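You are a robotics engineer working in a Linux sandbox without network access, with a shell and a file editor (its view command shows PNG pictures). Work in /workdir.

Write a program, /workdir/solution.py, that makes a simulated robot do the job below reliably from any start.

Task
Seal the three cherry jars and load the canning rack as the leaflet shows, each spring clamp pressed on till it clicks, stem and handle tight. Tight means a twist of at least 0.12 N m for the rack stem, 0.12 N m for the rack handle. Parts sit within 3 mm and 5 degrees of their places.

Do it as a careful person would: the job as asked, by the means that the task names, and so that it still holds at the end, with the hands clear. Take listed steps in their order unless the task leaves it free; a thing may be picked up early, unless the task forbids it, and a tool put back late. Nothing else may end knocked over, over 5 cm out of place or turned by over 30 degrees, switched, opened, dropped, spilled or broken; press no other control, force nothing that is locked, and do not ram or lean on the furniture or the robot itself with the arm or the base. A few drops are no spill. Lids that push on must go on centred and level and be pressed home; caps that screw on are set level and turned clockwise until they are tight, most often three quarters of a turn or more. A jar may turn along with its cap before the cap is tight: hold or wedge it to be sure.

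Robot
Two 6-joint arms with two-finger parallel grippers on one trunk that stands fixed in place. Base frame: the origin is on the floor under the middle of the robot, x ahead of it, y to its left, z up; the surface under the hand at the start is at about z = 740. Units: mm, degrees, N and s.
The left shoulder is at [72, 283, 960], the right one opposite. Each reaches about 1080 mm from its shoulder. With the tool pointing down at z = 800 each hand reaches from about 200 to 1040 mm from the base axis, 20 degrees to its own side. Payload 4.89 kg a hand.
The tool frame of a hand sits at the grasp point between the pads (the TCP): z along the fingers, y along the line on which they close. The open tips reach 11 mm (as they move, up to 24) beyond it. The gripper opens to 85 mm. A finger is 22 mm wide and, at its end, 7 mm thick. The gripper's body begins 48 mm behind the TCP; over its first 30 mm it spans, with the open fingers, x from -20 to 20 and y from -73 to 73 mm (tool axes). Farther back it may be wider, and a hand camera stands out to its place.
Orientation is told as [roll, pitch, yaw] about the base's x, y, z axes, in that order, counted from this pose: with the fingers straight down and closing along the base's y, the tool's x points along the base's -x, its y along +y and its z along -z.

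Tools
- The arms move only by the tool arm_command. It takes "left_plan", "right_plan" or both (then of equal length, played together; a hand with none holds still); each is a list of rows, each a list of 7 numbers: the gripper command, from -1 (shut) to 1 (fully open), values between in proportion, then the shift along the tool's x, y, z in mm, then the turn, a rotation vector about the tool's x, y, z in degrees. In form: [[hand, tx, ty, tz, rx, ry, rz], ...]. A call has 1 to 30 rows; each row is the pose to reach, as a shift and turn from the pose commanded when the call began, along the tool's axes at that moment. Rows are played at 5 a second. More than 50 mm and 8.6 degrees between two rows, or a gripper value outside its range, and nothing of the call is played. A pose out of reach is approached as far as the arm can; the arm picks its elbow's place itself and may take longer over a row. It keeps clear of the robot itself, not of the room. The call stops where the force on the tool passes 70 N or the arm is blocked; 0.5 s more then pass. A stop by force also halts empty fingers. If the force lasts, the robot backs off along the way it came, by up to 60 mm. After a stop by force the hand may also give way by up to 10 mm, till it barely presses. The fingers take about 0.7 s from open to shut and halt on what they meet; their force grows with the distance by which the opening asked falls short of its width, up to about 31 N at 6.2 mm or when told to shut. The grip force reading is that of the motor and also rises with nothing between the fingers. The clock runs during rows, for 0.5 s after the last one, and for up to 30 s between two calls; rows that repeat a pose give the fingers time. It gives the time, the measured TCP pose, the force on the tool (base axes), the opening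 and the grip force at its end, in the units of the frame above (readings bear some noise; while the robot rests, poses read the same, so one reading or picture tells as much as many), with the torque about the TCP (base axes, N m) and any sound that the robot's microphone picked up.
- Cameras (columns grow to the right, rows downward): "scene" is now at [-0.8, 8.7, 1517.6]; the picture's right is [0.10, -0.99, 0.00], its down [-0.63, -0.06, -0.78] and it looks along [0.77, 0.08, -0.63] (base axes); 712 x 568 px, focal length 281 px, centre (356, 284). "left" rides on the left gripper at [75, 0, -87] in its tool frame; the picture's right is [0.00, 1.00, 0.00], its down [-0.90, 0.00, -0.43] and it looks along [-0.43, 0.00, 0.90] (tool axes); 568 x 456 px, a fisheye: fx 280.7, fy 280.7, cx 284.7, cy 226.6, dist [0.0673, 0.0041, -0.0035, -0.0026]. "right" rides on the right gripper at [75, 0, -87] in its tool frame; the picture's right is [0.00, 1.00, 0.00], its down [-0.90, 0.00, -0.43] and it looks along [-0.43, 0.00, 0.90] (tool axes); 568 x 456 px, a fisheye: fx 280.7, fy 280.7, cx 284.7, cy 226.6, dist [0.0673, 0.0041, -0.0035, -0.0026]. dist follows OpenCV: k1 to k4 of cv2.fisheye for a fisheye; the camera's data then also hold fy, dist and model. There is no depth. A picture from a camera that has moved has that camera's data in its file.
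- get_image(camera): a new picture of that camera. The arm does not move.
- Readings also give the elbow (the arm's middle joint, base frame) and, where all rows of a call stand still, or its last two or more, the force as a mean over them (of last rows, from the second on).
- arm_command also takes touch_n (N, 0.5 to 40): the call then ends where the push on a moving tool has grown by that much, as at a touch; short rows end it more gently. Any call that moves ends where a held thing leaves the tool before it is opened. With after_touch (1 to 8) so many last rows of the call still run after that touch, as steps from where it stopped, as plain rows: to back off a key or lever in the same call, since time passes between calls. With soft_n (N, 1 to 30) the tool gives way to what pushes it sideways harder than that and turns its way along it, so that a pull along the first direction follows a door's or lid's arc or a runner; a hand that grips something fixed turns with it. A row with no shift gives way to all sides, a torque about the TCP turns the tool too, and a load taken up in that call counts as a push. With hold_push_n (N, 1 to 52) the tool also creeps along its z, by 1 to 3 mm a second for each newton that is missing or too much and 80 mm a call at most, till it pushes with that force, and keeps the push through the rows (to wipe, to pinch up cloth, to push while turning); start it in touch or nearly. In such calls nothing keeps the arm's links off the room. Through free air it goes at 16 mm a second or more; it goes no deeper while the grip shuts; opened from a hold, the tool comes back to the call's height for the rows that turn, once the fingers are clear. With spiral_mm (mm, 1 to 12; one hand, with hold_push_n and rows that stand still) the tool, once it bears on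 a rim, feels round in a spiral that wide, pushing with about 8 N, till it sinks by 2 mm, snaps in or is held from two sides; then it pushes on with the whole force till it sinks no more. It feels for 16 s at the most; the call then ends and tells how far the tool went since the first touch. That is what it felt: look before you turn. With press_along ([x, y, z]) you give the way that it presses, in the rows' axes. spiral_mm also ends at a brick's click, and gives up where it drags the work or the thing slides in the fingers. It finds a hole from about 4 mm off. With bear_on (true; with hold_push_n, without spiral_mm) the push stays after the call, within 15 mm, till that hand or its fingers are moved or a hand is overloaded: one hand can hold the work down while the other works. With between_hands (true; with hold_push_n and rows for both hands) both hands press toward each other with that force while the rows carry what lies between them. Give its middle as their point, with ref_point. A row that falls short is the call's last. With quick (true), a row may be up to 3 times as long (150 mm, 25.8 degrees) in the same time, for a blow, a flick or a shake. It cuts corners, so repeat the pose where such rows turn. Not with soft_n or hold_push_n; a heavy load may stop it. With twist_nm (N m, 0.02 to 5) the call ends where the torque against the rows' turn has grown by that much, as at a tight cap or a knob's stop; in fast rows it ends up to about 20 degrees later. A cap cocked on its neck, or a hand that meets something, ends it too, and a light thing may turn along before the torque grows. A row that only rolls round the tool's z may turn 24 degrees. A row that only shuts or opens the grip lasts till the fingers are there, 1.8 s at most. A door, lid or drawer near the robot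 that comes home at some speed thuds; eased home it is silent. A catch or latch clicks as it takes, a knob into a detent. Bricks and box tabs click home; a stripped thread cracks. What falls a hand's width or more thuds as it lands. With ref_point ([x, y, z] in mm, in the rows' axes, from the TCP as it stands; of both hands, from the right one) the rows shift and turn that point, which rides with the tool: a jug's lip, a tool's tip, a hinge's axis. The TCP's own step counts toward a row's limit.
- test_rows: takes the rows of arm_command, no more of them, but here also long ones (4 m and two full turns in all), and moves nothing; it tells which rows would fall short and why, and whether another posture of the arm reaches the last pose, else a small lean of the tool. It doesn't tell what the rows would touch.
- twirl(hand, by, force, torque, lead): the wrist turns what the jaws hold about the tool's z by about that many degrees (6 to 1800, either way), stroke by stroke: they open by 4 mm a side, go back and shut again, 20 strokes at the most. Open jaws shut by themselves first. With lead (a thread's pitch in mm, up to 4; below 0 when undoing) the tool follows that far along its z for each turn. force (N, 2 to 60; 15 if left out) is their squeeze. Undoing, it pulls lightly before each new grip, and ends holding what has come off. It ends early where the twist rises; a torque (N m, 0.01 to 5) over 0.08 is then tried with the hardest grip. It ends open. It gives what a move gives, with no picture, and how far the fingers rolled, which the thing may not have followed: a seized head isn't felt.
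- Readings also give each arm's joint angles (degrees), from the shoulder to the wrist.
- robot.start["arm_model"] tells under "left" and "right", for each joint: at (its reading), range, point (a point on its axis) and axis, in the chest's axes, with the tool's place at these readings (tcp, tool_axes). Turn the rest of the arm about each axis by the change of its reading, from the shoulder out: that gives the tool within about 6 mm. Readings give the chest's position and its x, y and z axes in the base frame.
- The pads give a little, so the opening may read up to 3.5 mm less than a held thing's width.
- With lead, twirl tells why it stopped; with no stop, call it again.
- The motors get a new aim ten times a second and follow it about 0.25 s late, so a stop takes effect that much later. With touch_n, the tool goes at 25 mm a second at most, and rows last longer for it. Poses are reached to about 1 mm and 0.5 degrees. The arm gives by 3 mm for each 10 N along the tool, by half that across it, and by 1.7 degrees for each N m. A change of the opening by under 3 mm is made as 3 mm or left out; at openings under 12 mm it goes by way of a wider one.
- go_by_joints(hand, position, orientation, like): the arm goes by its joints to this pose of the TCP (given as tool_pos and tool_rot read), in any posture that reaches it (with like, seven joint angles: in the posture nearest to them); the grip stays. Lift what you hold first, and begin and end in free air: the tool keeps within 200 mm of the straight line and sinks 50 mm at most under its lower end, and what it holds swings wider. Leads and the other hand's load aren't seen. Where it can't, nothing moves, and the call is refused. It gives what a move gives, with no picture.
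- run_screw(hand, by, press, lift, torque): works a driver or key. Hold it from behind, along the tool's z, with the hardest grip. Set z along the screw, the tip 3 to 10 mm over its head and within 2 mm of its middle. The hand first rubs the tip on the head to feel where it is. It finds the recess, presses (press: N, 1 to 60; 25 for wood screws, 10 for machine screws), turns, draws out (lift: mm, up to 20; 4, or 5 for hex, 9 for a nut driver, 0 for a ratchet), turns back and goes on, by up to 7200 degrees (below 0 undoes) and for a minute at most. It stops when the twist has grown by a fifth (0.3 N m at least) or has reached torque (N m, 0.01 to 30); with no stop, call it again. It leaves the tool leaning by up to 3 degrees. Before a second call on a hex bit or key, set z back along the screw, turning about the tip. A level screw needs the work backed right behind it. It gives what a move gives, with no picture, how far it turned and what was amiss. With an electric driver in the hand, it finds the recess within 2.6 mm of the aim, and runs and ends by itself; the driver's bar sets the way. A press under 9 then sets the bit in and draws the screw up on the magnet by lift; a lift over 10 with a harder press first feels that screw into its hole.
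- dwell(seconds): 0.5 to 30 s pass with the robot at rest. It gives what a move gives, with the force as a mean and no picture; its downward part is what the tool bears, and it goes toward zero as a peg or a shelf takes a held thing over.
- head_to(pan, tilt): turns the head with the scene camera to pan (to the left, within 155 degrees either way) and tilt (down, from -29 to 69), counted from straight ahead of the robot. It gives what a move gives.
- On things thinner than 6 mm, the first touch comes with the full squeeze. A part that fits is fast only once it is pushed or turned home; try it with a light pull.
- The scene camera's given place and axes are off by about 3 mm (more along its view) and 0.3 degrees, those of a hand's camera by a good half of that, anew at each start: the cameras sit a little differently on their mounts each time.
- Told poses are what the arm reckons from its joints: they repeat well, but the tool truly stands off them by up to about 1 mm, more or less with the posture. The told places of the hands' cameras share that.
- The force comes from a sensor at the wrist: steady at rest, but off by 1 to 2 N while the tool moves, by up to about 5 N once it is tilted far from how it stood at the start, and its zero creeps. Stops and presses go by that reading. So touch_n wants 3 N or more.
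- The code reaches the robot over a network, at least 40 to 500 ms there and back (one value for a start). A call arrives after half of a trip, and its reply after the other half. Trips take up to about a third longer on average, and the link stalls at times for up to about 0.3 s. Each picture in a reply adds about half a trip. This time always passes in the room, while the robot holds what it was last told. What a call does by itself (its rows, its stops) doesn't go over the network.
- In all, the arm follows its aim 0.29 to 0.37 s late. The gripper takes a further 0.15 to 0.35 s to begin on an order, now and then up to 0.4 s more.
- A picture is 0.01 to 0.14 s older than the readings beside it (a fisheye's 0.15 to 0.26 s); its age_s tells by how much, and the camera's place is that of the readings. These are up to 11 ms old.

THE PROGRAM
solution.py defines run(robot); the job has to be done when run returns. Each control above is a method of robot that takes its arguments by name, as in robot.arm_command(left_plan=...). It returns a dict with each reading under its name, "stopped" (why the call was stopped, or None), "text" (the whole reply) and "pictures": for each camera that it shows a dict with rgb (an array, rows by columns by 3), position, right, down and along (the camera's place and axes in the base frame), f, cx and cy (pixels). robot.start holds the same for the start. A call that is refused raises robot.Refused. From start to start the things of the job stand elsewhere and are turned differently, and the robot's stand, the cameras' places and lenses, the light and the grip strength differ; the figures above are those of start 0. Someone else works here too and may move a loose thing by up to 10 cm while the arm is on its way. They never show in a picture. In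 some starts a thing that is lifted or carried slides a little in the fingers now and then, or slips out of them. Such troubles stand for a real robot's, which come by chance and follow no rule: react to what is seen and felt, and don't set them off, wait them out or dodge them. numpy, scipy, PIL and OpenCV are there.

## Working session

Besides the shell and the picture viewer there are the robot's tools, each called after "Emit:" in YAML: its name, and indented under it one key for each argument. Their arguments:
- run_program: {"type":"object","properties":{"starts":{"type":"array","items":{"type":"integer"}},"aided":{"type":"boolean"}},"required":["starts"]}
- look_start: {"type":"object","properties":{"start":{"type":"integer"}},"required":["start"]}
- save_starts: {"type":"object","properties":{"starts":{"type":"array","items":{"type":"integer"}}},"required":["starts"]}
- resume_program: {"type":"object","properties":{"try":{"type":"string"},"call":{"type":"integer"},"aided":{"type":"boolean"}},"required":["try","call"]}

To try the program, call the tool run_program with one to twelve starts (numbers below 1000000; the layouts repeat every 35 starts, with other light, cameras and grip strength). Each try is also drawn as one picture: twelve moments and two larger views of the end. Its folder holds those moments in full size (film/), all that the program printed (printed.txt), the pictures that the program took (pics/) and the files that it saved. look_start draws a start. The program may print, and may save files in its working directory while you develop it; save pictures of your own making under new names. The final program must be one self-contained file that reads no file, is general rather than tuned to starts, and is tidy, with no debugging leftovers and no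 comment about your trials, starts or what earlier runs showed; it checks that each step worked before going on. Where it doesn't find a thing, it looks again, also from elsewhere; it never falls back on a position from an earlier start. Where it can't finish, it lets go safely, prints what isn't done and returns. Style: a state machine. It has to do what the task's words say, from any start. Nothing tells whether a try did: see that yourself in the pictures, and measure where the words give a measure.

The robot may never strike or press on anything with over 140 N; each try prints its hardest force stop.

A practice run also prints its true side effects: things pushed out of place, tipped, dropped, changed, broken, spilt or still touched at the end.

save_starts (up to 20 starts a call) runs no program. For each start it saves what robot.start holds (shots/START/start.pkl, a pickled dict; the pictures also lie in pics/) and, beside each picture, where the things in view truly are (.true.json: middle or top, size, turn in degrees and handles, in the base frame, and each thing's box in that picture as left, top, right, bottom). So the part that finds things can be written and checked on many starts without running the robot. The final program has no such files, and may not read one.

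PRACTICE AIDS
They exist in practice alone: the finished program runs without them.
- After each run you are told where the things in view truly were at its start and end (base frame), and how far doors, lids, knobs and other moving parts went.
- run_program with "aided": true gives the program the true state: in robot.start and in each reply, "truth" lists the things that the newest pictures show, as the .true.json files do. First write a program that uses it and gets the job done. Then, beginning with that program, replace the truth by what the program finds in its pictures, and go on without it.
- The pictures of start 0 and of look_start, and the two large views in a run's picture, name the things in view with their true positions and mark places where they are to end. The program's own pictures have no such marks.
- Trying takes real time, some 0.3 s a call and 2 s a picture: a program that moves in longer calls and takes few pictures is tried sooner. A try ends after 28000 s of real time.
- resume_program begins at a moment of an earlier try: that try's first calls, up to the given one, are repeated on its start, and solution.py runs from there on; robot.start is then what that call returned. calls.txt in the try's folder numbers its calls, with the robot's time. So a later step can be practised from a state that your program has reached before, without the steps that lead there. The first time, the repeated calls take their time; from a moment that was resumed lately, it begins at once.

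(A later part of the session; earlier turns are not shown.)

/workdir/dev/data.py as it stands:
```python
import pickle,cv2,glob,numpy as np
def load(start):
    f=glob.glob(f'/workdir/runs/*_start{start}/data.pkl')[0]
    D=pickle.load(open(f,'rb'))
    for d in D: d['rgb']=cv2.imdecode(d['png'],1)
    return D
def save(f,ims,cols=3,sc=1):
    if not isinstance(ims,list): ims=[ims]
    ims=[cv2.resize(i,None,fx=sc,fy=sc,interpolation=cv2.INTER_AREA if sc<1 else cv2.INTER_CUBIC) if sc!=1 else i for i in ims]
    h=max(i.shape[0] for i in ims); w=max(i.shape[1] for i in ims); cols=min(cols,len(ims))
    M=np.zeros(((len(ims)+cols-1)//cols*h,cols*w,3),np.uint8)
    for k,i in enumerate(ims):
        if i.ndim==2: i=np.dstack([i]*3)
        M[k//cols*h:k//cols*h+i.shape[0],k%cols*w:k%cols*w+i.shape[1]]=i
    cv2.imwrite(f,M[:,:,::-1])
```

```bash
cd /workdir && cat src/70_bench.py
```

```text
# --------------------------------------------------------------------------- looking and handling

STOCK = {'left': {JAR: 3, RING: 3, LID: 3}, 'right': {WHEEL: 1, HANDLE: 1, STEM: 1, CLAMP: 3}}
SWEEPS = (250, 0, 0), (200, 50, -50), (200, -20, 60)    # the camera's distance, and a shift of the views
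HOVER = 65


class Bench:
    """What is known of the things on the table, and the moves that look at them and handle them."""

    def __init__(self, robot):
        self.arms = self.left, self.right = Arm(robot, 'left'), Arm(robot, 'right')
        self.active = None
        self.boards, self.rack = [], None
        self.loose = []         # parts that are not in their places
        self.mounted = []       # parts in their places, in the rack's frame
        self.sweeps = Counter()
        self.in_doubt = set()   # arms on whose side things are no longer where they were seen

    # ---- what stands where

    def on_rack(self, kind=None):
        return [part.carried_by(self.rack.p, self.rack.R) for part in self.mounted if kind in (None, part.kind)]

    def note_mounted(self, part):
        """Notes a part as being on the rack, in place of what was known of it."""
        part = part.within(self.rack.p, self.rack.R)
        same = [k for k, other in enumerate(self.mounted) if other.kind is part.kind and apart(other.p, part.p) < 25]
        if same:
            self.mounted[same[0]] = part
        else:
            self.mounted.append(part)

    def relief(self, without=None):
        things = self.loose + ([self.rack] + self.on_rack() if self.rack else [])
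        carried = {arm.load.kind for arm in self.arms if arm.load} & {RACK}
        things = [thing for thing in things if thing is not without and thing.kind not in carried]
        return Relief(things, self.boards, TABLE if self.boards else TALLEST)

    def ground(self):
        return Ground(self.boards, [self.rack] + self.on_rack())

    def free_place(self, candidates, radius):
        """The first of some places on the bare table with enough room round it, or else the roomiest."""
        taken = np.vstack([thing.place(thing.kind.skin) for thing in self.loose + self.boards + [self.rack]
                           if thing is not self.rack or radius < 100])
        return max(candidates, key=lambda place: min(radius, np.linalg.norm((taken - place)[:, :2], axis=1).min()))

    def spare_place(self, arm):
        """A place in front of an arm's board where a part can be put down and taken anew."""
        board = self.boards[arm is self.right]
        return self.free_place([board.p + vec(-x, y * arm.sign, 0) for x in (255, 290) for y in (0, 60, 120, -50)], 99)

    # ---- moving

    def use(self, arm):
        """Makes room for an arm by parking the other."""
        for other in self.arms:
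            if other is not arm and self.active is not arm:
                self.park(other)
        self.active = arm

    def park(self, arm):
        self.travel(arm, vec(420, 460 * arm.sign, 1000), tool_axes(0))

    def travel(self, arm, p, R, rest=0):
        """Goes to a pose, or as near over it as is free, high enough to clear all on the way."""
        relief = self.relief()
        poses = [(arm.p, arm.R)] + arm.line((arm.p, arm.R), (p, R), 15)
        far = apart(arm.p, p) > 15 or angle_apart(arm.R, R) > 20
        shiftable = [thing for thing in self.loose
                     if far and thing.kind is not STEM and any(apart(thing.p, q) < 220 for q, _ in poses)]
        floor = max([BOARD_TOP] + [thing.place(thing.kind.skin)[:, 2].max() for thing in shiftable]) + 10
        lowest, level = 0, 0
        for q, Q in poses:
            points = carried_points(arm, q, Q)
            lowest = q[2] + 14 - relief.headroom(points, 14)
            level = max(level, lowest, q[2] + floor - points[:, 2].min())
        p = at_height(p, max(p[2], lowest))
        if level > arm.p[2] + 2:
            arm.move(at_height(arm.p, level))
        if level > p[2] + 2:
            arm.move(at_height(p, level), R)
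        arm.move(p, R, rest=rest)

    # ---- looking

    def look(self, arm, point, distance=170, yaw=None):
        self.use(arm)
        self.travel(arm, *view_pose(arm, point, self.relief(), distance, yaw), rest=2)
        return arm.picture()

    def sweep(self, arm):
        """Pictures of an arm's side of the table, taken from other places each time."""
        distance, ahead, outward = SWEEPS[self.sweeps[arm] % len(SWEEPS)]
        self.sweeps[arm] += 1
        self.use(arm)
        arm.jaws(OPEN)
        xs = 470, 590, 710, 830, 930
        outer, inner = (470, 250) if arm is self.left else (-290, -70)
        points = [vec(x, outer, TABLE) for x in xs] + [vec(x, inner, TABLE) for x in xs[::-1]]
        return [self.look(arm, point + vec(ahead, outward * arm.sign, 0), distance, 0) for point in points]

    def missing(self, arm):
        """How many of each of an arm's kinds of parts are not accounted for."""
        return Counter(STOCK[arm.side]) - Counter(thing.kind for thing in self.mounted + self.loose)

    def take_stock(self, pictures):
        """Finds all the parts on one arm's side that are not yet on the rack."""
        arm = pictures[0].arm
        self.in_doubt.discard(arm)
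        self.loose = [thing for thing in self.loose
                      if thing.kind not in STOCK[arm.side] or apart(thing.middle, self.rack.p) < footprint(self.rack)]
        x, y, _ = self.boards[arm is self.right].p
        ys = sorted((y + 280 * arm.sign, y - 400 * arm.sign))
        self.find_missing(pictures, ((x - 370, ys[0]), (x + 275, ys[1])))

    def find_missing(self, pictures, area):
        for kind, count in self.missing(pictures[0].arm).items():
            self.loose += find(kind, count, pictures, self.ground(), self.loose + [self.rack], area)

    def search(self, arm, kind):
        """Looks for an arm's parts anew on its side of the table, and for a missing one round the rack and on it."""
        self.take_stock(self.sweep(arm))
        if kind not in self.missing(arm):
            return
        pictures = self.locate_rack(arm)
        pictures += [self.look(arm, self.rack.p + offset, 220) for offset in circle(110, 0, 6, 23 * self.sweeps[arm])]
        self.find_missing(pictures, ((self.boards[0].p[0] - 420, self.rack.p[1] - 330), self.rack.p + 330))
        if kind in self.missing(arm):
            self.loose += filter(None, [find_on_rack(kind, pictures, self.ground())])

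    def follow_rack(self, pictures, guess=None):
        """Brings the rack's pose up to date, and tells whether the pictures allowed that."""
        rack = fit_rack(pictures, guess or self.rack)
        if rack:
            self.rack = posed(RACK, at_height(rack.p, PLATE_TOP), self.rack.yaw + wrap(rack.yaw - self.rack.yaw, 120))
        return rack is not None

    def locate_rack(self, arm):
        """Finds the rack where it last was, or else round about. Returns the pictures that show it."""
        pictures = [self.look(arm, self.rack.p, 210)]
        if self.follow_rack(pictures):
            return pictures
        for offsets in ([], [(-70, 0), (70, 0)], [(0, -90), (0, 90)]):
            pictures += [self.look(arm, self.rack.p + vec(x, y, 0), 280) for x, y in offsets]
            if self.follow_rack(pictures, spot_rack(pictures, self.rack.p - 240, self.rack.p + 240)):
                return pictures
        raise Failed('the rack is not to be seen')

    def calibrate(self, arm):
        """Finds how a hand's camera sits on its mount, from views of the rack's holes."""
        self.locate_rack(arm)
        views = (-150, 170), (-80, 200), (0, 150), (70, 200), (140, 160)
        pictures = [self.look(arm, self.rack.p + 25 * heading(2 * yaw), distance, yaw) for yaw, distance in views]
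        if not fit_rack(pictures, self.rack, calibrate=True):
            raise Failed(f'the {arm.side} camera does not make out the rack')

    def inspect(self, arm, kind, skip):
        """Looks closely at a part of a kind, skipping some of the handiest, and searches anew if it is gone."""
        for _ in range(2):
            if arm in self.in_doubt or all(thing.kind is not kind for thing in self.loose):
                self.search(arm, kind)
            known = [thing for thing in self.loose if thing.kind is kind]
            if known:
                known.sort(key=lambda thing: apart(thing.p, self.rack.p) + 200 * (thing.p[0] > self.boards[0].p[0] - 220))
                thing = known[0 if apart(known[0].middle, self.rack.p) < 150 and skip < 3 else skip % len(known)]
                pictures = [self.look_closely(arm, thing)]
                seen = self.look_anew(thing, pictures)
                if seen:
                    return seen, pictures
                self.loose.remove(thing)
                self.in_doubt.add(arm)
        raise Failed(f'no {kind.name} is to be found')

    def look_closely(self, arm, thing):
        self.use(arm)
        if arm.width != OPEN:
            arm.jaws(OPEN)
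        return self.look(arm, thing.middle, 190 if thing.kind in (JAR, STEM, WHEEL) else 160)

    def look_anew(self, thing, pictures):
        """Brings a loose thing's pose up to date. None if the newest picture does not show it there."""
        ground = self.ground()
        seen = max(refit(thing, pictures, ground, 8), examine(thing, pictures, ground), key=score_of)
        if agreement(seen, pictures[-1:]) < 0.85 * thing.kind.least_score:
            return None
        self.loose[self.loose.index(thing)] = seen
        return seen

    # ---- taking and putting down

    def plan(self, arm, thing, goals, lean):
        """A grip that brings a thing to one of the goals, or else nearer to that: upright, or to where there is room.

        Returns the grip, and the thing's own direction that is then to point up on the table (None for the goals).
        """
        relief = self.relief(without=thing)
        options = grips(arm, thing, relief)
        if thing.tilt < 4 or thing.kind in (STEM, RING):
            for grip in options:
                if grip.hold.mounts and lean_at(grip.load, goals[0]) <= lean and best_goal(arm, grip.load, grip.hold, goals, relief):
                    return grip, None
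        place = self.spare_place(arm)
        for upright in (False,) if thing.kind is STEM else (True, False):
            ways = [(grip, up) for grip in options for up in ([Z] if upright else sideways(grip.load))]
            leans = [angle_between(grip.load.R @ up, -Z) for grip, up in ways]
            for k in np.argsort([grip.cost + 0.5 * lean for (grip, _), lean in zip(ways, leans)]):
                grip, up = ways[k]
                if leans[k] < 58 and best_goal(arm, grip.load, grip.hold, stood_on(grip.load, place, up), relief):
                    return grip, up
        raise Failed(f'there is no room to take the {thing.kind.name}')

    def fetch(self, arm, kind, goals, lean, skip):
        """Takes a part so that it can go to one of the goals, putting it down and taking it anew if need be."""
        for _ in range(6):
            thing, pictures = self.inspect(arm, kind, skip)
            grip, up = self.plan(arm, thing, goals, lean)
            for _ in range(3):
                self.hover(arm, grip)
                pictures.append(arm.picture())
                thing = self.look_anew(thing, pictures) or self.look_anew(thing, pictures + [self.look_closely(arm, thing)])
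                if thing is None:
                    raise Failed(f'the {kind.name} is no longer where it was')
                last, (grip, up) = grip, self.plan(arm, thing, goals, lean)
                if grip.hold is last.hold and apart(grip.p, last.p) < 8 and angle_apart(grip.R, last.R) < 20:
                    break
            self.grasp(arm, grip)
            self.loose.remove(thing)
            if up is None:
                return
            self.put_aside(arm, up)
            skip = 0
        raise Failed(f'the {kind.name} cannot be taken the right way')

    def hover(self, arm, grip):
        if arm.width != grip.hold.opening:
            arm.jaws(grip.hold.opening)
        self.travel(arm, grip.p + HOVER * Z, grip.R, rest=2)

    def grasp(self, arm, grip):
        """Comes straight down on a grip, shuts the fingers and lifts the thing off."""
        thing = grip.load.carried_by(grip.p, grip.R)
        name = thing.kind.name
        self.hover(arm, grip)
        if arm.feel_down(grip.p + 12 * Z, grip.R, 5, 5):
            raise Failed(f'the fingers met something on their way to the {name}')
        outward = unit(at_height(grip.p - thing.middle, 0))
        for shift in (0, 0.8, 1.6) if thing.kind is RING else (0,):     # a ring's tab hardly stands out from the rails
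            p = grip.p + shift * outward
            arm.line_up(at_height(p, arm.p[2]), grip.R, 0.3 if shift else 0.5)
            if not arm.feel_down(p - grip.further * Z, grip.R, 2, 3.5) or arm.p[2] < p[2] + 2:
                break
            arm.move(arm.p + 6 * Z)
        else:
            raise Failed(f'the fingers met something beside the {name}')
        arm.jaws(0)
        if not max(1, grip.hold.width - 4.5) < arm.opening < grip.hold.width + 5:
            raise Failed(f'the fingers did not close on the {name}')
        arm.load, arm.hold = thing.within(arm.p, arm.R), grip.hold
        arm.load.p[1] = grip.load.p[1]
        arm.move(arm.p + 30 * Z, step=6)

    def touch_down(self, arm, goals):
        """Brings the load down toward one of some poses on the table until it or a fingertip touches."""
        relief, name = self.relief(), arm.load.kind.name
        raised = ([goal.moved(rise * Z) for goal in goals] for rise in (0, 3, 8))
        goal = next(filter(None, (best_goal(arm, arm.load, arm.hold, poses, relief) for poses in raised)), None)
        if goal is None:
            raise Failed(f'there is no room to put the {name} down')
        p, R = tool_for(arm.load, goal)
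        early = 10 + SLIDES.get(arm.load.kind, 0)
        self.travel(arm, p + (early + 10) * Z, R)
        if arm.feel_down(p + early * Z, R, 5, 5) or not arm.feel_down(p - 12 * Z, R, 2, 3.5):
            raise Failed(f'the {name} does not meet the table where it should')
        return goal

    def put_aside(self, arm, up):
        """Puts the load down with this direction of its own pointing up; an upright stem goes back into its socket."""
        place = self.boards[1].place(SOCKET_AT) if arm.load.kind is STEM and up is Z else self.spare_place(arm)
        goal = self.touch_down(arm, stood_on(arm.load, place, up))
        self.release(arm)
        self.loose.append(goal)

    def measure_stem(self, arm):
        """Finds how the stem hangs in the fingers: how low by touching the table, and how slanted by a picture."""
        goal = self.touch_down(arm, stood_on(arm.load, self.spare_place(arm), Z))
        stem = Thing(BARE_STEM, at_height(goal.p, TABLE), goal.R).within(arm.p, arm.R)
        arm.move(arm.p + 25 * Z, step=10, rest=2)
        stem, pictures, closing = stem.carried_by(arm.p, arm.R), [arm.picture()], arm.R[:, 1]
        axes = np.column_stack([np.cross(closing, Z), closing, Z])
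        seen = max((fit(stem.moved(shift * axes[:, 0], turn(closing, slant)), pictures, (4, 0.3, 0.1, 1, 6, 1), 8, axes)
                    for shift in (-6, 0, 6) for slant in (-20, -10, 0, 10, 20)), key=score_of)
        arm.load = Thing(STEM, seen.p, seen.R).within(arm.p, arm.R)

    def release(self, arm):
        arm.jaws(arm.hold.opening)
        arm.move(arm.p + 20 * Z, step=10)
        arm.move(arm.p + (HOVER - 20) * Z, rest=2)


def sideways(load):
    """A load's own directions that may point up when it lies on its side."""
    up = Y if load.kind is CLAMP else unit(np.cross(Z, load.R[1]))
    return [] if load.kind in (RING, LID, WHEEL) else [up, -up]
```

```bash
cd /workdir && cat src/80_job.py; cat exp/dev.py; cat exp/x_drop.py
```

```text
# --------------------------------------------------------------------------- the job

class State(Enum):
    SURVEY = 'finding the things on the table'
    RACK = 'setting the rack within reach'
    CAMERAS = 'checking the cameras'
    STEM = 'setting the stem on the rack'
    STEM_TIGHT = 'screwing the stem tight'
    JARS = 'seating the jars'
    RINGS = 'laying the rings on'
    LIDS = 'putting the lids on'
    CLAMP = 'setting the clamps on'
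    CLICK = 'pressing the clamps home'
    WHEEL = 'putting the wheel on'
    HANDLE = 'setting the handle on'
    HANDLE_TIGHT = 'screwing the handle tight'
    CHECK = 'checking the loaded rack'
    DONE = 'done'


@dataclass
class Fitting:
    """How a part goes into its place."""
    height: float       # of its foot over the rack's plate as it is let go
    rim: float          # how much higher it stops when it misses
    yaws: range         # how it may be turned on the rack
    peg: bool = False   # whether it must be felt to go onto a thread, rather than finding its own way
    lean: float = 21    # how far the hand may lean


FITTINGS = {STEM: Fitting(10.5, 6.5, range(0, 360, 20), peg=True, lean=56),
            JAR: Fitting(0, 11.5, range(0, 360, 15)),
            RING: Fitting(66, 7.5, range(1)),
            LID: Fitting(68, 6, range(0, 360, 15)),
            CLAMP: Fitting(57, 21, range(90, 360, 180)),
            WHEEL: Fitting(91.5, 21.5, range(30, 360, 60), peg=True),
            HANDLE: Fitting(108, 5, range(0, 360, 20), peg=True, lean=1)}
SCREWED_HEIGHTS = {STEM: 5, HANDLE: 103.5}
# Where a part that meets a rim is tried next: along the pads, and across them.
FEELING_ROUND = 1.15 * np.array([(0, 0), (1, 0), (-1, 0), (0, 1), (0, -1), (2, 0), (-2, 0), (1, 1), (-1, -1), (1, -1),
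                                 (-1, 1), (3, 0), (-3, 0), (0, 2), (0, -2), (2, 1), (-2, -1), (2, -1), (-2, 1)])
TIGHT = 0.25    # N m
TRIES = 6       # for each single step


class Job:
    """The state machine: each state does one step, checks it, and names the state that follows."""

    def __init__(self, robot):
        self.robot, self.bench = robot, Bench(robot)
        self.state, self.failures = State.SURVEY, Counter()
        self.clamps_home = self.clicks_before = 0
        self.steps = {State.SURVEY: self.survey, State.RACK: self.bring_rack, State.CAMERAS: self.check_cameras,
                      State.STEM: self.set_stem, State.STEM_TIGHT: self.screw_stem, State.JARS: self.seat_jar,
                      State.RINGS: self.lay_ring, State.LIDS: self.put_lid, State.CLAMP: self.set_clamp,
                      State.CLICK: self.press_clamp, State.WHEEL: self.put_wheel, State.HANDLE: self.set_handle,
                      State.HANDLE_TIGHT: self.screw_handle, State.CHECK: self.check}

    def run(self):
        while self.state is not State.DONE and self.failures[self.step] < TRIES:
            step = self.step
            if not self.attempt(self.advance):
                self.failures[step] += 1
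                self.recover()
        if self.state is not State.DONE:
            states = list(State)
            print('Not done:', ', '.join(state.value for state in states[states.index(self.state):-1]))
        for arm in self.bench.arms:
            self.attempt(self.bench.park, arm)

    @property
    def step(self):
        return self.state, len(self.bench.mounted)

    def advance(self):
        self.state = self.steps[self.state]()

    def attempt(self, action, *arguments):
        try:
            action(*arguments)
        except (Failed, self.robot.Refused) as trouble:
            print(f'While {self.state.value}: {trouble}.')
            return False
        return True

    def recover(self):
        """Puts down whatever the working hand holds, and lifts the hand clear."""
        arm = self.bench.active
        if arm is not None:
            self.bench.in_doubt.add(arm)
            if not (arm.load and arm.load.kind is not RACK and self.attempt(self.put_back, arm)):
                self.attempt(self.let_go, arm)

    def put_back(self, arm):
        arm.move(arm.p + 30 * Z, step=10)
        ups = [Z] + sideways(arm.load)
        self.bench.put_aside(arm, min(ups, key=lambda up: angle_between(arm.load.R @ up, -Z) - 25 * up[2]))

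    def let_go(self, arm):
        """Lowers the load onto whatever is under it, opens the fingers if they hold anything, and goes up."""
        if arm.load:
            arm.feel_down(arm.p + (TABLE - 5 - arm.held.place(arm.load.kind.skin)[:, 2].min()) * Z, arm.R, 4, 5)
        if arm.width == 0 and arm.opening > 1:
            arm.jaws(min(OPEN, max(arm.opening + 10, 13)))
        arm.load = None
        arm.move(arm.p + 50 * Z, step=12)

    # ---- states

    def survey(self):
        bench = self.bench
        sides = [bench.sweep(arm) for arm in (bench.right, bench.left)]
        pictures = sides[0] + sides[1]
        boards = spot_boards(pictures)
        rack = spot_rack(pictures, (450, -250), (1050, 350))
        if not boards or not rack:
            raise Failed('the boards or the rack are not to be seen')
        bench.boards, bench.rack = boards, rack
        for side in sides:
            bench.take_stock(side)
        return State.RACK

    def bring_rack(self):
        """Sets the rack where both hands can stand upright over it, with one seat straight ahead."""
        bench = self.bench
        arm = min(bench.arms, key=lambda arm: apart(arm.base, bench.rack.p))
        bench.locate_rack(arm)
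        middle = (bench.boards[0].p + bench.boards[1].p) / 2
        place = bench.free_place([middle + vec(-x, y, 0) for x in (220, 255, 290) for y in (0, -30, 30, -60, 60)], 150)
        goals = [posed(RACK, at_height(place, PLATE_TOP), yaw) for yaw in (0, 120, 240)]
        if apart(bench.rack.p, place) < 25 and abs(wrap(bench.rack.yaw, 120)) < 8:
            return State.CAMERAS
        relief = bench.relief(without=bench.rack)
        usable = (grip for grip in grips(arm, bench.rack, relief) if best_goal(arm, grip.load, grip.hold, goals, relief))
        grip = next(usable, None)
        if grip is None:
            raise Failed('there is no room to take the rack')
        bench.hover(arm, grip)
        before = bench.rack
        if not bench.follow_rack([arm.picture()]):
            raise Failed('the rack is no longer where it was')
        grip.p += bench.rack.p - before.p
        bench.grasp(arm, grip)
        bench.rack = bench.touch_down(arm, goals)
        bench.release(arm)
        return State.RACK

    def check_cameras(self):
        for arm in self.bench.arms:
            self.bench.calibrate(arm)
        return State.STEM

    def set_stem(self):
        self.mount(self.bench.right, STEM)
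        return State.STEM_TIGHT

    def screw_stem(self):
        return State.JARS if self.screw(self.bench.right, STEM, 60) else State.STEM

    def seat_jar(self):
        return State.RINGS if self.mount(self.bench.left, JAR) == 3 else State.JARS

    def lay_ring(self):
        return State.LIDS if self.mount(self.bench.left, RING) == 3 else State.RINGS

    def put_lid(self):
        return State.CLAMP if self.mount(self.bench.left, LID) == 3 else State.LIDS

    def set_clamp(self):
        self.clicks_before = self.bench.right.clicks
        self.mount(self.bench.right, CLAMP)
        return State.CLICK

    def press_clamp(self):
        """Presses the newest clamp down with shut fingers until it clicks; one that will not is set on anew."""
        bench, arm = self.bench, self.bench.right
        if len(bench.on_rack(CLAMP)) == self.clamps_home:
            return State.CLAMP
        if arm.clicks == self.clicks_before:
            if self.failures[self.step]:
                self.confirm(arm, [], anew=self.failures[self.step] % 2 == 0)
            self.press(arm, bench.on_rack(CLAMP)[-1])
        self.clamps_home += 1
        return State.WHEEL if self.clamps_home == 3 else State.CLAMP

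    def put_wheel(self):
        self.mount(self.bench.right, WHEEL)
        return State.HANDLE

    def set_handle(self):
        self.mount(self.bench.right, HANDLE)
        return State.HANDLE_TIGHT

    def screw_handle(self):
        return State.CHECK if self.screw(self.bench.right, HANDLE, 36) else State.HANDLE

    def check(self):
        bench = self.bench
        pictures = bench.locate_rack(bench.right)
        wheel, = bench.on_rack(WHEEL)
        seen = fit(wheel, pictures, (1, 1, 1, 1, 1, 10), 8)
        if abs(wrap(seen.yaw - wheel.yaw, 60)) > 5:
            print('Not done: the wheel has turned along with the handle.')
        return State.DONE

    # ---- fitting parts

    def goals(self, kind):
        """The poses that the next part of a kind may have: on the stem, in a seat, or on that seat's jar."""
        bench, fitting = self.bench, FITTINGS[kind]
        seat = len(bench.on_rack(kind))
        place = bench.rack.p if fitting.peg else bench.rack.place(SEATS[seat]) if kind is JAR else bench.on_rack(JAR)[seat].p
        outward = 120 * seat if kind is RING else 0
        return [Thing(kind, at_height(place, PLATE_TOP + fitting.height), bench.rack.R @ turn(Z, outward + yaw))
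                for yaw in fitting.yaws]

    def mount(self, arm, kind):
        """Fetches a part, lowers it into its place, lets go, and sees that it sits there. Returns how many do."""
        bench = self.bench
        bench.fetch(arm, kind, self.goals(kind), FITTINGS[kind].lean, self.failures[self.step])
        for tries in (5, len(FEELING_ROUND), len(FEELING_ROUND))[:3 if kind is STEM else 2]:
            goal = self.aim(arm, kind)
            if self.insert(arm, goal, tries):
                bench.release(arm)
                bench.note_mounted(goal)
                self.confirm(arm, [arm.picture()])
                return len(bench.on_rack(kind))
            arm.move(arm.p + 35 * Z, step=12)
            if kind is STEM:
                bench.measure_stem(arm)
        raise Failed(f'the {kind.name} does not go into its place')

    def aim(self, arm, kind):
        """Brings the load over its place, and returns that place as the camera sees it from there."""
        bench = self.bench
        for _ in range(2):
            pictures = bench.locate_rack(arm)
            goals = self.goals(kind)
            goal = best_goal(arm, arm.load, arm.hold, goals, bench.relief())
            if goal is None:
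                raise Failed(f'there is no room to fit the {kind.name}')
            p, R = tool_for(arm.load, goal)
            bench.travel(arm, p + (FITTINGS[kind].rim + 18) * Z, R, rest=2)
            pictures.append(arm.picture())
            if hole_pixels(pictures[-1], bench.rack)[0] and bench.follow_rack(pictures):
                break
        if kind in (RING, LID, CLAMP):
            bench.note_mounted(fit(bench.on_rack(JAR)[len(bench.on_rack(kind))], pictures, (1, 1, 0.05, 0.1, 0.1, 0.1), 4))
        return self.goals(kind)[goals.index(goal)]

    def insert(self, arm, goal, tries):
        """Lowers the load into its place, trying a little beside where it meets a rim. Tells whether it is in.

        A part that has slid in the fingers touches early everywhere, but still least early in its place.
        """
        fitting = FITTINGS[goal.kind]
        p, R = tool_for(arm.load, goal)
        places = p + FEELING_ROUND[:tries] @ np.array([np.cross(R[:, 1], Z), R[:, 1]])
        arm.move(at_height(p, arm.p[2]), R)
        if arm.feel_down(p + (fitting.rim + 11) * Z, R, 5, 5):
            return False
        gaps = []
        for place in places:
            gaps.append(self.probe(arm, place, R, fitting.rim))
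            if gaps[-1] is None or gaps[-1] < fitting.rim / 2:
                return gaps[-1] is not None
            if np.ptp(gaps) > 0.6 * fitting.rim:
                break
        if fitting.peg and np.ptp(gaps) <= 0.6 * fitting.rim:
            return False
        gap = gaps[-1] if gaps[-1] < min(gaps) + 1 else self.probe(arm, places[np.argmin(gaps)], R, fitting.rim)
        return gap is not None and gap < min(gaps) + 2

    def probe(self, arm, p, R, rim):
        """Lowers the tool onto a pose from clear above the rim. Returns how early it touched, or None if it did not."""
        if arm.p[2] < p[2] + rim + 8:
            arm.move(at_height(arm.p, min(arm.p[2] + rim + 3, p[2] + rim + 11)), step=10)
        arm.line_up(at_height(p, arm.p[2]), R)
        return arm.p[2] - p[2] if arm.feel_down(p - 5 * Z, R) else None

    def confirm(self, arm, pictures, anew=False):
        """Sees that the newest part sits in its place. One that does not, or is to be set anew, counts as loose again."""
        bench = self.bench
        pictures = pictures + [bench.look(arm, bench.on_rack()[-1].middle)]
        if not bench.follow_rack(pictures):
            pictures = bench.locate_rack(arm)
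        part = bench.on_rack()[-1]
        seated = fit(part, pictures, (1, 1, 1, 0.1, 0.1, 3), 4)
        askew = [part.moved(4 * Z, turn(heading(angle), 12)) for angle in range(0, 360, 90)]
        seen = max((fit(guess, pictures, (5, 5, 5, 10, 10, 10), 8) for guess in [part] + askew), key=score_of)
        turned = abs(wrap(seen.yaw - part.yaw)) > 4 and part.kind in (RING, CLAMP, WHEEL)
        astray = np.linalg.norm(seen.middle - part.middle) > 4 or seen.tilt > 7 or turned
        if max(seen.score, seated.score) < 0.85 * part.kind.least_score:
            bench.mounted.pop()
            raise Failed(f'the {part.kind.name} is not in its place')
        if anew or astray and (turned or seen.score > 1.15 * seated.score):
            bench.mounted.pop()
            bench.loose.append(seen)
            raise Failed(f'the {part.kind.name} does not sit right')
        if part.kind is CLAMP:
            bench.note_mounted(part.moved(0.5 * at_height(seated.p - part.p, 0)))

    def press(self, arm, clamp):
        arm.jaws(0)
        R = min((tool_axes(clamp.yaw + angle) for angle in (0, 180)), key=lambda R: abs(arm.roll(clamp.p, R)))
        p = clamp.place(30.5 * Z) + tip_reach(0) * Z
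        self.bench.travel(arm, p, R)
        arm.line_up(at_height(p, arm.p[2]), R, 0.6)
        if not arm.feel_down(p - 6 * Z, R):
            raise Failed('the fingers do not find the clamp')
        for force in (36, 51):
            if arm.clicks == self.clicks_before:
                arm.press(force)
        arm.move(arm.p + 40 * Z, step=10)
        if arm.clicks == self.clicks_before:
            raise Failed('the clamp does not click')

    def screw(self, arm, kind, period):
        """Turns a part clockwise, stroke by stroke, until it is tight. False if it is no longer in its place."""
        bench = self.bench
        if not bench.on_rack(kind):
            return False
        if self.failures[self.step]:
            self.confirm(arm, [])
        part, = bench.on_rack(kind)
        hold = kind.holds[0]
        p = part.place(vec(*hold.point)) + (tip_reach(hold.width) - hold.depths[0]) * Z
        yaw, turned = part.yaw, 0
        arm.jaws(hold.opening)
        for stroke in range(12):
            start = min((tool_axes(yaw + angle) for angle in range(0, 360, period)),
                        key=lambda R: (arm.roll(p, R) + 166) % 360)
            if stroke == 0:
                bench.travel(arm, p, start)
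                if arm.feel_down(p, start, 4, 5):
                    raise Failed(f'the fingers met something on their way to the {kind.name}')
            else:
                arm.move(p, start)
            arm.line_up(p, start, 0.5)
            arm.jaws(0)
            if abs(arm.opening - hold.width) > 4:
                raise Failed(f'the fingers did not close on the {kind.name}')
            if kind is STEM and arm.opening > hold.width + 1.2:
                yaw += 21
            else:
                roll = arm.roll(arm.p, arm.R)
                arm.play([(np.zeros(3), angle * Z) for angle in np.linspace(0, 160 - roll, 23)[1:]],
                         hold_push_n=12, twist_nm=0.15)
                turned += arm.roll(arm.p, arm.R) - roll
                if ('torque' in arm.stopped or turned > 1700) and self.tighten(arm):
                    arm.hold = hold
                    bench.release(arm)
                    bench.note_mounted(Thing(kind, at_height(part.p, PLATE_TOP + SCREWED_HEIGHTS[kind]), part.R))
                    return True
                yaw = bearing(-arm.R[:, 0])
            arm.jaws(hold.opening)
        raise Failed(f'the {kind.name} does not get tight')

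    def tighten(self, arm):
        """Turns slowly on, pressing down so that the rack stays put. Tells whether the twist has grown tight."""
        for _ in range(12):
            arm.play([STILL] * 2 + [(np.zeros(3), 0.8 * Z)] * 3, hold_push_n=30)
            if arm.moment[2] > TIGHT:
                return True
        return False


def run(robot):
    Job(robot).run()


# ---- development logging
import pickle as _pk, time as _tm, traceback as _tb
np.set_printoptions(precision=1,suppress=True,linewidth=220)
class _D: calls=0; t=0; truth={}; pics=[]; f=None; job=None
def log(*a):
    if _D.f is None: _D.f=open('log.txt','w')
    print('%4d'%_D.calls,*[round(x,2) if isinstance(x,float) else x for x in a],file=_D.f,flush=True)
class _Spy:
    def __init__(s,r): s._r=r; s.start=r.start; s.Refused=r.Refused
    def __getattr__(s,n):
        def f(**k):
            r=getattr(s._r,n)(**k); _D.calls+=1; _D.t=r.get('time',_D.t); _D.last=r
            if 'heard' in r.get('text',''): log('  HEARD',r['text'].split('heard')[1][:60].split('\n')[0])
            if r.get('stopped') and 'as much as was asked' not in r['stopped']: log('  STOP',r['stopped'][:80])
            return r
        return f
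def _d(t): return 'None' if t is None else '%s %s t%.0f y%.0f s%.2f'%(t.kind.name,t.p,t.tilt,t.yaw,t.score)
def _wrap(cls,name,after=None,before=None):
    old=getattr(cls,name)
    def new(*a,**k):
        if before: before(*a,**k)
        r=old(*a,**k)
        if after: after(r,*a,**k)
        return r
    setattr(cls,name,new)
def _pic(r,arm):
    d=dict(_D.last['pictures'][arm.side]); d.pop('rgb'); r.n=len(_D.pics); _D.P=r
    _D.pics.append(dict(data=d,side=arm.side,p=arm.p,R=arm.R,opening=arm.opening,lens=arm.lens,call=_D.calls,truth=_D.last.get('truth'),
        png=cv2.imencode('.jpg',r.rgb,[cv2.IMWRITE_JPEG_QUALITY,97,cv2.IMWRITE_JPEG_SAMPLING_FACTOR,cv2.IMWRITE_JPEG_SAMPLING_FACTOR_444])[1],
        held=arm.load and (arm.load.kind.name,arm.held.p,arm.held.R)))
_wrap(Arm,'picture',_pic)
_wrap(Bench,'find_missing',lambda r,b,P,A:log('stock #%d-%d'%(P[0].n,P[-1].n),' '.join('%s%d'%(t.kind.name[:2],t.score*100) for t in b.loose if t.kind in STOCK[P[0].arm.side])))
_for=find_on_rack
def find_on_rack(k,P,g):
    r=_for(k,P,g); log('on rack #%d-%d'%(P[0].n,P[-1].n),k.name,_d(r)); return r
_wrap(Arm,'jaws',lambda r,a,w:w==0 and setattr(_D,'op',a.opening))
_wrap(Bench,'calibrate',lambda r,b,a:log('lens',a.side,a.lens[:3],a.lens[3:]*10))
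_wrap(Bench,'look_anew',lambda r,b,t,P:log(' seen #%d'%P[-1].n,_d(r) if r else 'NOT '+_d(t)))
_wrap(Bench,'grasp',lambda r,b,a,g:log(' grasped op %.1f'%a.opening,'err',a.p-g.p),lambda b,a,g:log('GRASP',g.load.kind.name,'hold',[h is g.hold for h in g.load.kind.holds].index(True),'lean %.0f cost %.0f roll %.0f'%(angle_between(g.R[:,2],-Z),g.cost,a.roll(g.p,g.R))))
_wrap(Bench,'release',None,lambda b,a:log(' release',_d(a.held) if a.load else a.p,'lean %.0f'%angle_between(a.R[:,2],-Z),'F',a.force))
_wrap(Arm,'feel_down',lambda r,a,p,*x:r and log('  touch',a.held.p if a.load else a.p,'short %.1f'%(a.p[2]-p[2])))
def _conf(self,arm,pictures,anew=False):
    global fit
    old=fit; F=[]
    def f(*a,**k): F.append(old(*a,**k)); return F[-1]
    fit=f; part=self.bench.mounted[-1]
    try: return _conf0(self,arm,pictures,anew)
    finally:
        fit=old
        if F:
            g=part.carried_by(self.bench.rack.p,self.bench.rack.R); r=max(F[1:],key=score_of)
            log(' confirm #%d'%(len(_D.pics)-1),g.kind.name,'seated %.2f'%F[0].score,F[0].p-g.p,'free %.2f'%r.score,r.middle-g.middle,'t%.0f dyaw %.0f'%(r.tilt,wrap(r.yaw-g.yaw)),'rack',self.bench.rack.p[:2],'%.0f'%self.bench.rack.yaw)
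_conf0=Job.confirm; Job.confirm=_conf
_wrap(Job,'insert',lambda r,j,a,g,t:r or log(' insert FAILED'),lambda j,a,g,t:log('INSERT #%d'%(len(_D.pics)-1),_d(g),'jar',[m for m in j.bench.mounted if m.kind is JAR][len(j.bench.on_rack(g.kind))].p[:2]-SEATS[len(j.bench.on_rack(g.kind))][:2] if g.kind in(RING,LID,CLAMP) else ''))
_wrap(Job,'probe',lambda r,j,a,p,R,rim:log('  probe gap',r,'off',(a.p-p)[:2]))
_wrap(Bench,'measure_stem',lambda r,b,a:log(' measured',_d(a.held)))
_wrap(Job,'check',lambda r,j:log(' check',_d(fit(j.bench.on_rack(WHEEL)[0],[_D.P],(1,1,1,1,1,10),8)),'want',_d(j.bench.on_rack(WHEEL)[0])))
def _play(r,a,poses,**o):
    if 'hold_push_n' in o: log('  push',o['hold_push_n'],'rows',len(poses),a.p,'roll %.0f'%a.roll(a.p,a.R),'F',a.force,'M',np.round(a.moment*100),'op %.1f'%a.opening)
_wrap(Arm,'play',_play)
def print(*a,**k):
    import builtins
    if 'file' not in k: log('PRINT',*a,'op',getattr(_D,'op',0),*[x.p for x in [_D.job.bench.active] if x])
    builtins.print(*a,**k)
_K={k.name:k for k in(JAR,RING,LID,CLAMP,WHEEL,HANDLE,STEM,RACK)}; _CK={}
def _ck(job,st):
    b=job.bench; e=lambda L:[(t.kind.name,t.p,t.R) for t in L]
    _CK[_D.calls]=dict(state=st.name,boards=e(b.boards),rack=b.rack and e([b.rack]),loose=e(b.loose),mounted=e(b.mounted),lens=[a.lens for a in b.arms],width=[a.width for a in b.arms],active=b.active and b.active.side,
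        doubt=[a.side for a in b.in_doubt],clamps_home=job.clamps_home)
    _pk.dump(_CK,open('ck.pkl','wb')); log('==',st.name,'t %.0f'%_D.t)
RESUME=None
def run(robot):
    job=_D.job=Job(_Spy(robot))
    for st,f in list(job.steps.items()): job.steps[st]=lambda st=st,f=f:(_ck(job,st),f())[1]
    if RESUME:
        import glob; c=_pk.load(open(glob.glob('/workdir/runs/%s/ck.pkl'%RESUME[0])[0],'rb'))[RESUME[1]]; b=job.bench; u=lambda L:[Thing(_K[n],p,R) for n,p,R in L]
        b.boards=[Thing(k,p,R) for k,(n,p,R) in zip((BOARD,PARTS_BOARD),c['boards'])]; b.rack=u(c['rack'])[0]; b.loose=u(c['loose']); b.mounted=u(c['mounted'])
        for a,l,w in zip(b.arms,c['lens'],c['width']):
            a.lens,a.width=l,w
            if a.side==c['active']: b.active=a
            if a.side in c.get('doubt',()): b.in_doubt.add(a)
        job.clamps_home=c.get('clamps_home',3); job.state=State[c['state']]; _D.calls=RESUME[1]
    try: job.run()
    finally:
        log('END t %.0f pics %d cpu %.0f'%(_D.t,len(_D.pics),_tm.process_time())); _pk.dump(_D.pics,open('pics.pkl','wb'))

# practice only: lets parts fall over the rack, to exercise the search
import builtins as _bi
_rng=np.random.default_rng(int(abs(_tm.time()*1e6))%2**31); _todo=None
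_aim0=Job.aim
def _aim(self,arm,kind):
    global _todo
    b=self.bench
    if _todo is None:
        _todo={RING:_rng.integers(3),LID:_rng.integers(3),CLAMP:_rng.integers(3),WHEEL:0,HANDLE:0}
        if _rng.random()<.4: _todo[STEM]=0
        if _rng.random()<.3: _todo[JAR]=_rng.integers(3)
    if _todo.get(kind)==len(b.on_rack(kind)):
        del _todo[kind]
        b.locate_rack(arm)
        goal=best_goal(arm,arm.load,arm.hold,self.goals(kind),b.relief())
        if goal:
            p,R=tool_for(arm.load,goal); f=_rng.random()
            q,Q=arm.line((arm.p,arm.R),(at_height(p,arm.p[2]),R),5)[:][int(f*len(arm.line((arm.p,arm.R),(at_height(p,arm.p[2]),R),5)))]
            b.travel(arm,q,Q)
        log('DROP',_d(arm.held),'rack',b.rack.p); arm.jaws(min(85,arm.hold.opening+6))
        raise Failed('dropped '+kind.name)
    return _aim0(self,arm,kind)
Job.aim=_aim
_rec0=Job.recover
def _rec(self):
    _rec0(self); b=self.bench
    kind={State.RINGS:RING,State.LIDS:LID,State.CLAMP:CLAMP,State.WHEEL:WHEEL}.get(self.state)
    if self.failures[self.step]>=3:
        if kind is None or self.state is State.HANDLE: self.failures[self.step]=9; return
        log('FAKE',kind.name); b.note_mounted(self.goals(kind)[0]); n=len(b.on_rack(kind))
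        b.loose=[t for t in b.loose if t.kind is not kind or apart(t.middle,b.rack.p)>150]
        if kind is CLAMP: self.clamps_home+=1
        if n==3 or kind is WHEEL: self.state={RING:State.LIDS,LID:State.CLAMP,CLAMP:State.WHEEL,WHEEL:State.HANDLE}[kind]
Job.recover=_rec
def print(*a,**k):
    if 'file' in k: _bi.print(*a,**k)
    else: log('PRINT',*a,'op',getattr(_D,'op',0),*[x.p for x in [_D.job.bench.active] if x])
```

```bash
cd /workdir && cat lg.sh dev/r.py dev/ed.py && ls runs | tail -30 && for d in runs/026_*; do echo $d; grep -n -B3 -A4 'slipped' $d/log.txt | cut -c1-170; done | head -150
```

```text
#!/bin/bash
# lg.sh RUN FROM TO [grep -v pattern]
awk -v a=$2 -v b=$3 '$1>=a && $1<=b' runs/$1/log.txt | grep -v "${4:-push 12\|push 25}" | sed 's/stopped in row [0-9]* //; s/; the comm.*//' | cut -c1-140
import glob,types,time,pickle,os,sys
for f in sorted(glob.glob('/workdir/src/[1-7]*.py')): exec(compile(open(f).read(),f,'exec'))
from data import save
np.set_printoptions(precision=1,suppress=True,linewidth=200)
K={k.name:k for k in(JAR,RING,LID,CLAMP,WHEEL,HANDLE,STEM,RACK)}
def fake_arm(side,p=None,R=None,opening=85):
    a=Arm.__new__(Arm); a.side=side; a.sign=1 if side=='left' else -1; a.base=vec(60,420*a.sign,960); a.lens=np.zeros(6)
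    a.load=a.hold=None; a.p=vec(700,-200,900) if p is None else p; a.R=tool_axes(0) if R is None else R; a.opening=a.width=opening; return a
class rp:
    def __init__(s,run): s.D=pickle.load(open(glob.glob('/workdir/runs/%s/pics.pkl'%run)[0],'rb'))
    def __len__(s): return len(s.D)
    def __getitem__(s,n):
        d=s.D[n]; a=fake_arm(d['side'],d['p'],d['R'],d['opening']); a.lens=d['lens']
        P=Picture(dict(d['data'],rgb=cv2.imdecode(d['png'],1)),a); P.truth=d['truth']; P.call=d['call']; P.n=n
        P.held=d['held'] and Thing(K[d['held'][0]],*d['held'][1:]); return P
def ck(run,call=None):
    C=pickle.load(open(glob.glob('/workdir/runs/%s/ck.pkl'%run)[0],'rb')); c=C[max(k for k in C if call is None or k<=call)]
    u=lambda L:[Thing(K[n],p,R) for n,p,R,*_ in L]
    b=Bench.__new__(Bench); b.arms=b.left,b.right=fake_arm('left'),fake_arm('right')
    b.boards=[Thing(k,p,R) for k,(n,p,R,*_) in zip((BOARD,PARTS_BOARD),c['boards'])]; b.rack=c['rack'] and u(c['rack'])[0]; b.loose=u(c['loose']); b.mounted=u(c['mounted']); return b
def overlay(thing,p,half=50,size=200,draw=True,more=()):
    uv=p.project(thing.middle); h=half*p.focal[0]/np.linalg.norm(thing.middle-p.position); k=size/2/h
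    im=cv2.warpAffine(p.rgb,np.array([[1/k,0,uv[0]-h],[0,1/k,uv[1]-h]]),(size,size),flags=cv2.INTER_CUBIC|cv2.WARP_INVERSE_MAP)
    for t in [thing,*more]:
      c=edge_candidates(t,p,3) if draw else None
      if c:
        g=(c[3]*np.exp(-.5*(c[2]/c[4])**2)).max(1)
        for q,v in zip((p.project(c[0])-uv+h)*k,g): cv2.circle(im,(int(round(q[0])),int(round(q[1]))),1 if size>260 else 0,(0,255,0) if v>.3 else (0,80,255),-1)
    cv2.putText(im,'#%d %.2f t%d'%(getattr(p,'n',0),thing.score,thing.tilt),(2,11),0,.4,(255,0,255),1)
    return im
def d_(t): return 'None' if t is None else '%s %s t%.0f y%.0f s%.2f'%(t.kind.name,t.p,t.tilt,t.yaw,t.score)
def sub(f,a,b):
    import glob
    f=glob.glob('/workdir/src/%s*.py'%f)[0] if not f.endswith('.py') else f
    s=open(f).read(); assert s.count(a)==1,(f,a,s.count(a)); open(f,'w').write(s.replace(a,b))
023_start1
023_start19
023_start6
024_start16
024_start19
024_start22
024_start25
024_start4
024_start6
025_start19
026_start70
026_start71
026_start72
026_start73
026_start74
026_start75
026_start76
026_start77
026_start78
026_start79
026_start80
026_start81
027_start82
027_start83
027_start84
027_start85
027_start86
027_start87
027_start88
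027_start89
runs/026_start70
runs/026_start71
runs/026_start72
16- 107 GRASP stem hold 0 lean 0 cost 8 roll -118
17- 112  grasped op 20.0 err [ 0.3 -0.5 29.9]
18- 114   STOP stopped in row 5 (right hand): the held thing left the tool; the commanded pose 
19: 114 PRINT While setting the stem on the rack: the stem slipped out of the fingers.
20- 115 == STEM t 196
21- 136 stock wh67 ha67 st59 cl56 cl44 cl42
22- 138  seen #47 stem [ 939.3 -196.8  739.2] t85 y175 s0.73
23- 138 PRINT While setting the stem on the rack: there is no room to take the stem.
runs/026_start73
5-  50 GRASP rack hold 0 lean 0 cost 8 roll 31
6-  55  grasped op 7.6 err [ 0.5 -0.2 30.1]
7-  56   STOP stopped in row 1 (right hand): the held thing left the tool; the commanded pose 
8:  56 PRINT While setting the rack within reach: the rack slipped out of the fingers.
9-  57 == RACK t 104
10-  62 GRASP rack hold 0 lean 0 cost 8 roll 31
11-  68  grasped op 7.6 err [-0.6 -0.1 30. ]
12-  73   touch [607.2 -39.6 747.4] short 8.4
--
219- 775 GRASP clamp hold 0 lean 0 cost 8 roll -56
220- 784  grasped op 13.9 err [ 0.2  0.1 30.2]
221- 786   STOP stopped in row 10 (right hand): the held thing left the tool; the commanded pose
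222: 786 PRINT While setting the clamps on: the clamp slipped out of the fingers.
223- 787 == CLAMP t 1276
224- 808 stock wh69 ha61 cl41
225- 811  seen #150 clamp [727.1 -12.9 747. ] t90 y-155 s0.45
226- 814  seen #151 clamp [727.2 -12.8 747. ] t90 y-155 s0.48
runs/026_start74
runs/026_start75
134- 497 GRASP lid hold 0 lean 0 cost 8 roll 105
135- 509  grasped op 54.8 err [ 0.3  0.3 30. ]
136- 510   STOP stopped in row 3 (left hand): the held thing left the tool; the commanded pose i
137: 510 PRINT While putting the lids on: the lid slipped out of the fingers.
138- 512 == LIDS t 923
139- 533 stock li61 li58
140- 535  seen #109 lid [975.4 317.  748. ] t0 y-2 s0.65
141- 538  seen #110 lid [975.5 316.7 748. ] t0 y2 s0.68
runs/026_start76
runs/026_start77
107- 372 GRASP ring hold 0 lean 12 cost 18 roll 5
108- 383  grasped op 9.2 err [-0.6 -0.  29.7]
109- 387   STOP stopped in row 3 (left hand): the held thing left the tool; the commanded pose i
110: 387 PRINT While laying the rings on: the ring slipped out of the fingers.
111- 388 == RINGS t 724
112- 409 stock ri58 ri57 li54 li52 li47
113- 412  seen #102 ring [714.8  63.1 740. ] t0 y6 s0.62
114- 415  seen #103 ring [714.8  63.1 740. ] t0 y6 s0.63
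runs/026_start78
77- 301 GRASP ring hold 0 lean 12 cost 18 roll 7
78- 306  grasped op 9.3 err [-0.4  0.1 30.2]
79- 308   STOP stopped in row 9 (left hand): the held thing left the tool; the commanded pose i
80: 308 PRINT While laying the rings on: the ring slipped out of the fingers.
81- 309 == RINGS t 565
82- 331 stock ri72 ri62 ri62 li47 li46 li40
83- 333  seen #81 ring [825.4 354.9 756. ] t0 y180 s0.56
84- 336  seen #82 ring [825.4 354.9 756. ] t0 y-180 s0.59
runs/026_start79
4-  44 == RACK t 58
5-  50 GRASP rack hold 0 lean 0 cost 8 roll 32
6-  55   STOP stopped in row 5 (right hand): the held thing left the tool; the commanded pose 
7:  55 PRINT While setting the rack within reach: the rack slipped out of the fingers.
8-  56 == RACK t 111
9-  61 GRASP rack hold 0 lean 0 cost 8 roll 47
10-  66  grasped op 7.2 err [ 0.1 -0.2 29.9]
11-  71   touch [599.1 -29.3 747. ] short 8.0
--
209- 746 GRASP clamp hold 0 lean 0 cost 8 roll 27
210- 752  grasped op 14.0 err [-0.6 -0.4 29.6]
211- 756   STOP stopped in row 3 (right hand): the held thing left the tool; the commanded pose 
212: 756 PRINT While setting the clamps on: the clamp slipped out of the fingers.
213- 757 == CLAMP t 1349
214- 781 stock wh69 ha58
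215- 802 stock wh74 ha62
216- 825 stock wh72 ha65
runs/026_start80
242- 783 GRASP wheel hold 0 lean 0 cost 8 roll 21
243- 788  grasped op 23.5 err [-0.5 -0.  29.4]
244- 789   STOP stopped in row 3 (right hand): the held thing left the tool; the commanded pose 
245: 789 PRINT While putting the wheel on: the wheel slipped out of the fingers.
246- 790 == WHEEL t 1382
247- 814 stock wh62 ha72
248- 818  seen #149 wheel [ 733.9 -390.1  748. ] t0 y37 s0.65
249- 821  seen #150 wheel [ 733.8 -390.3  748. ] t0 y37 s0.63
runs/026_start81
```

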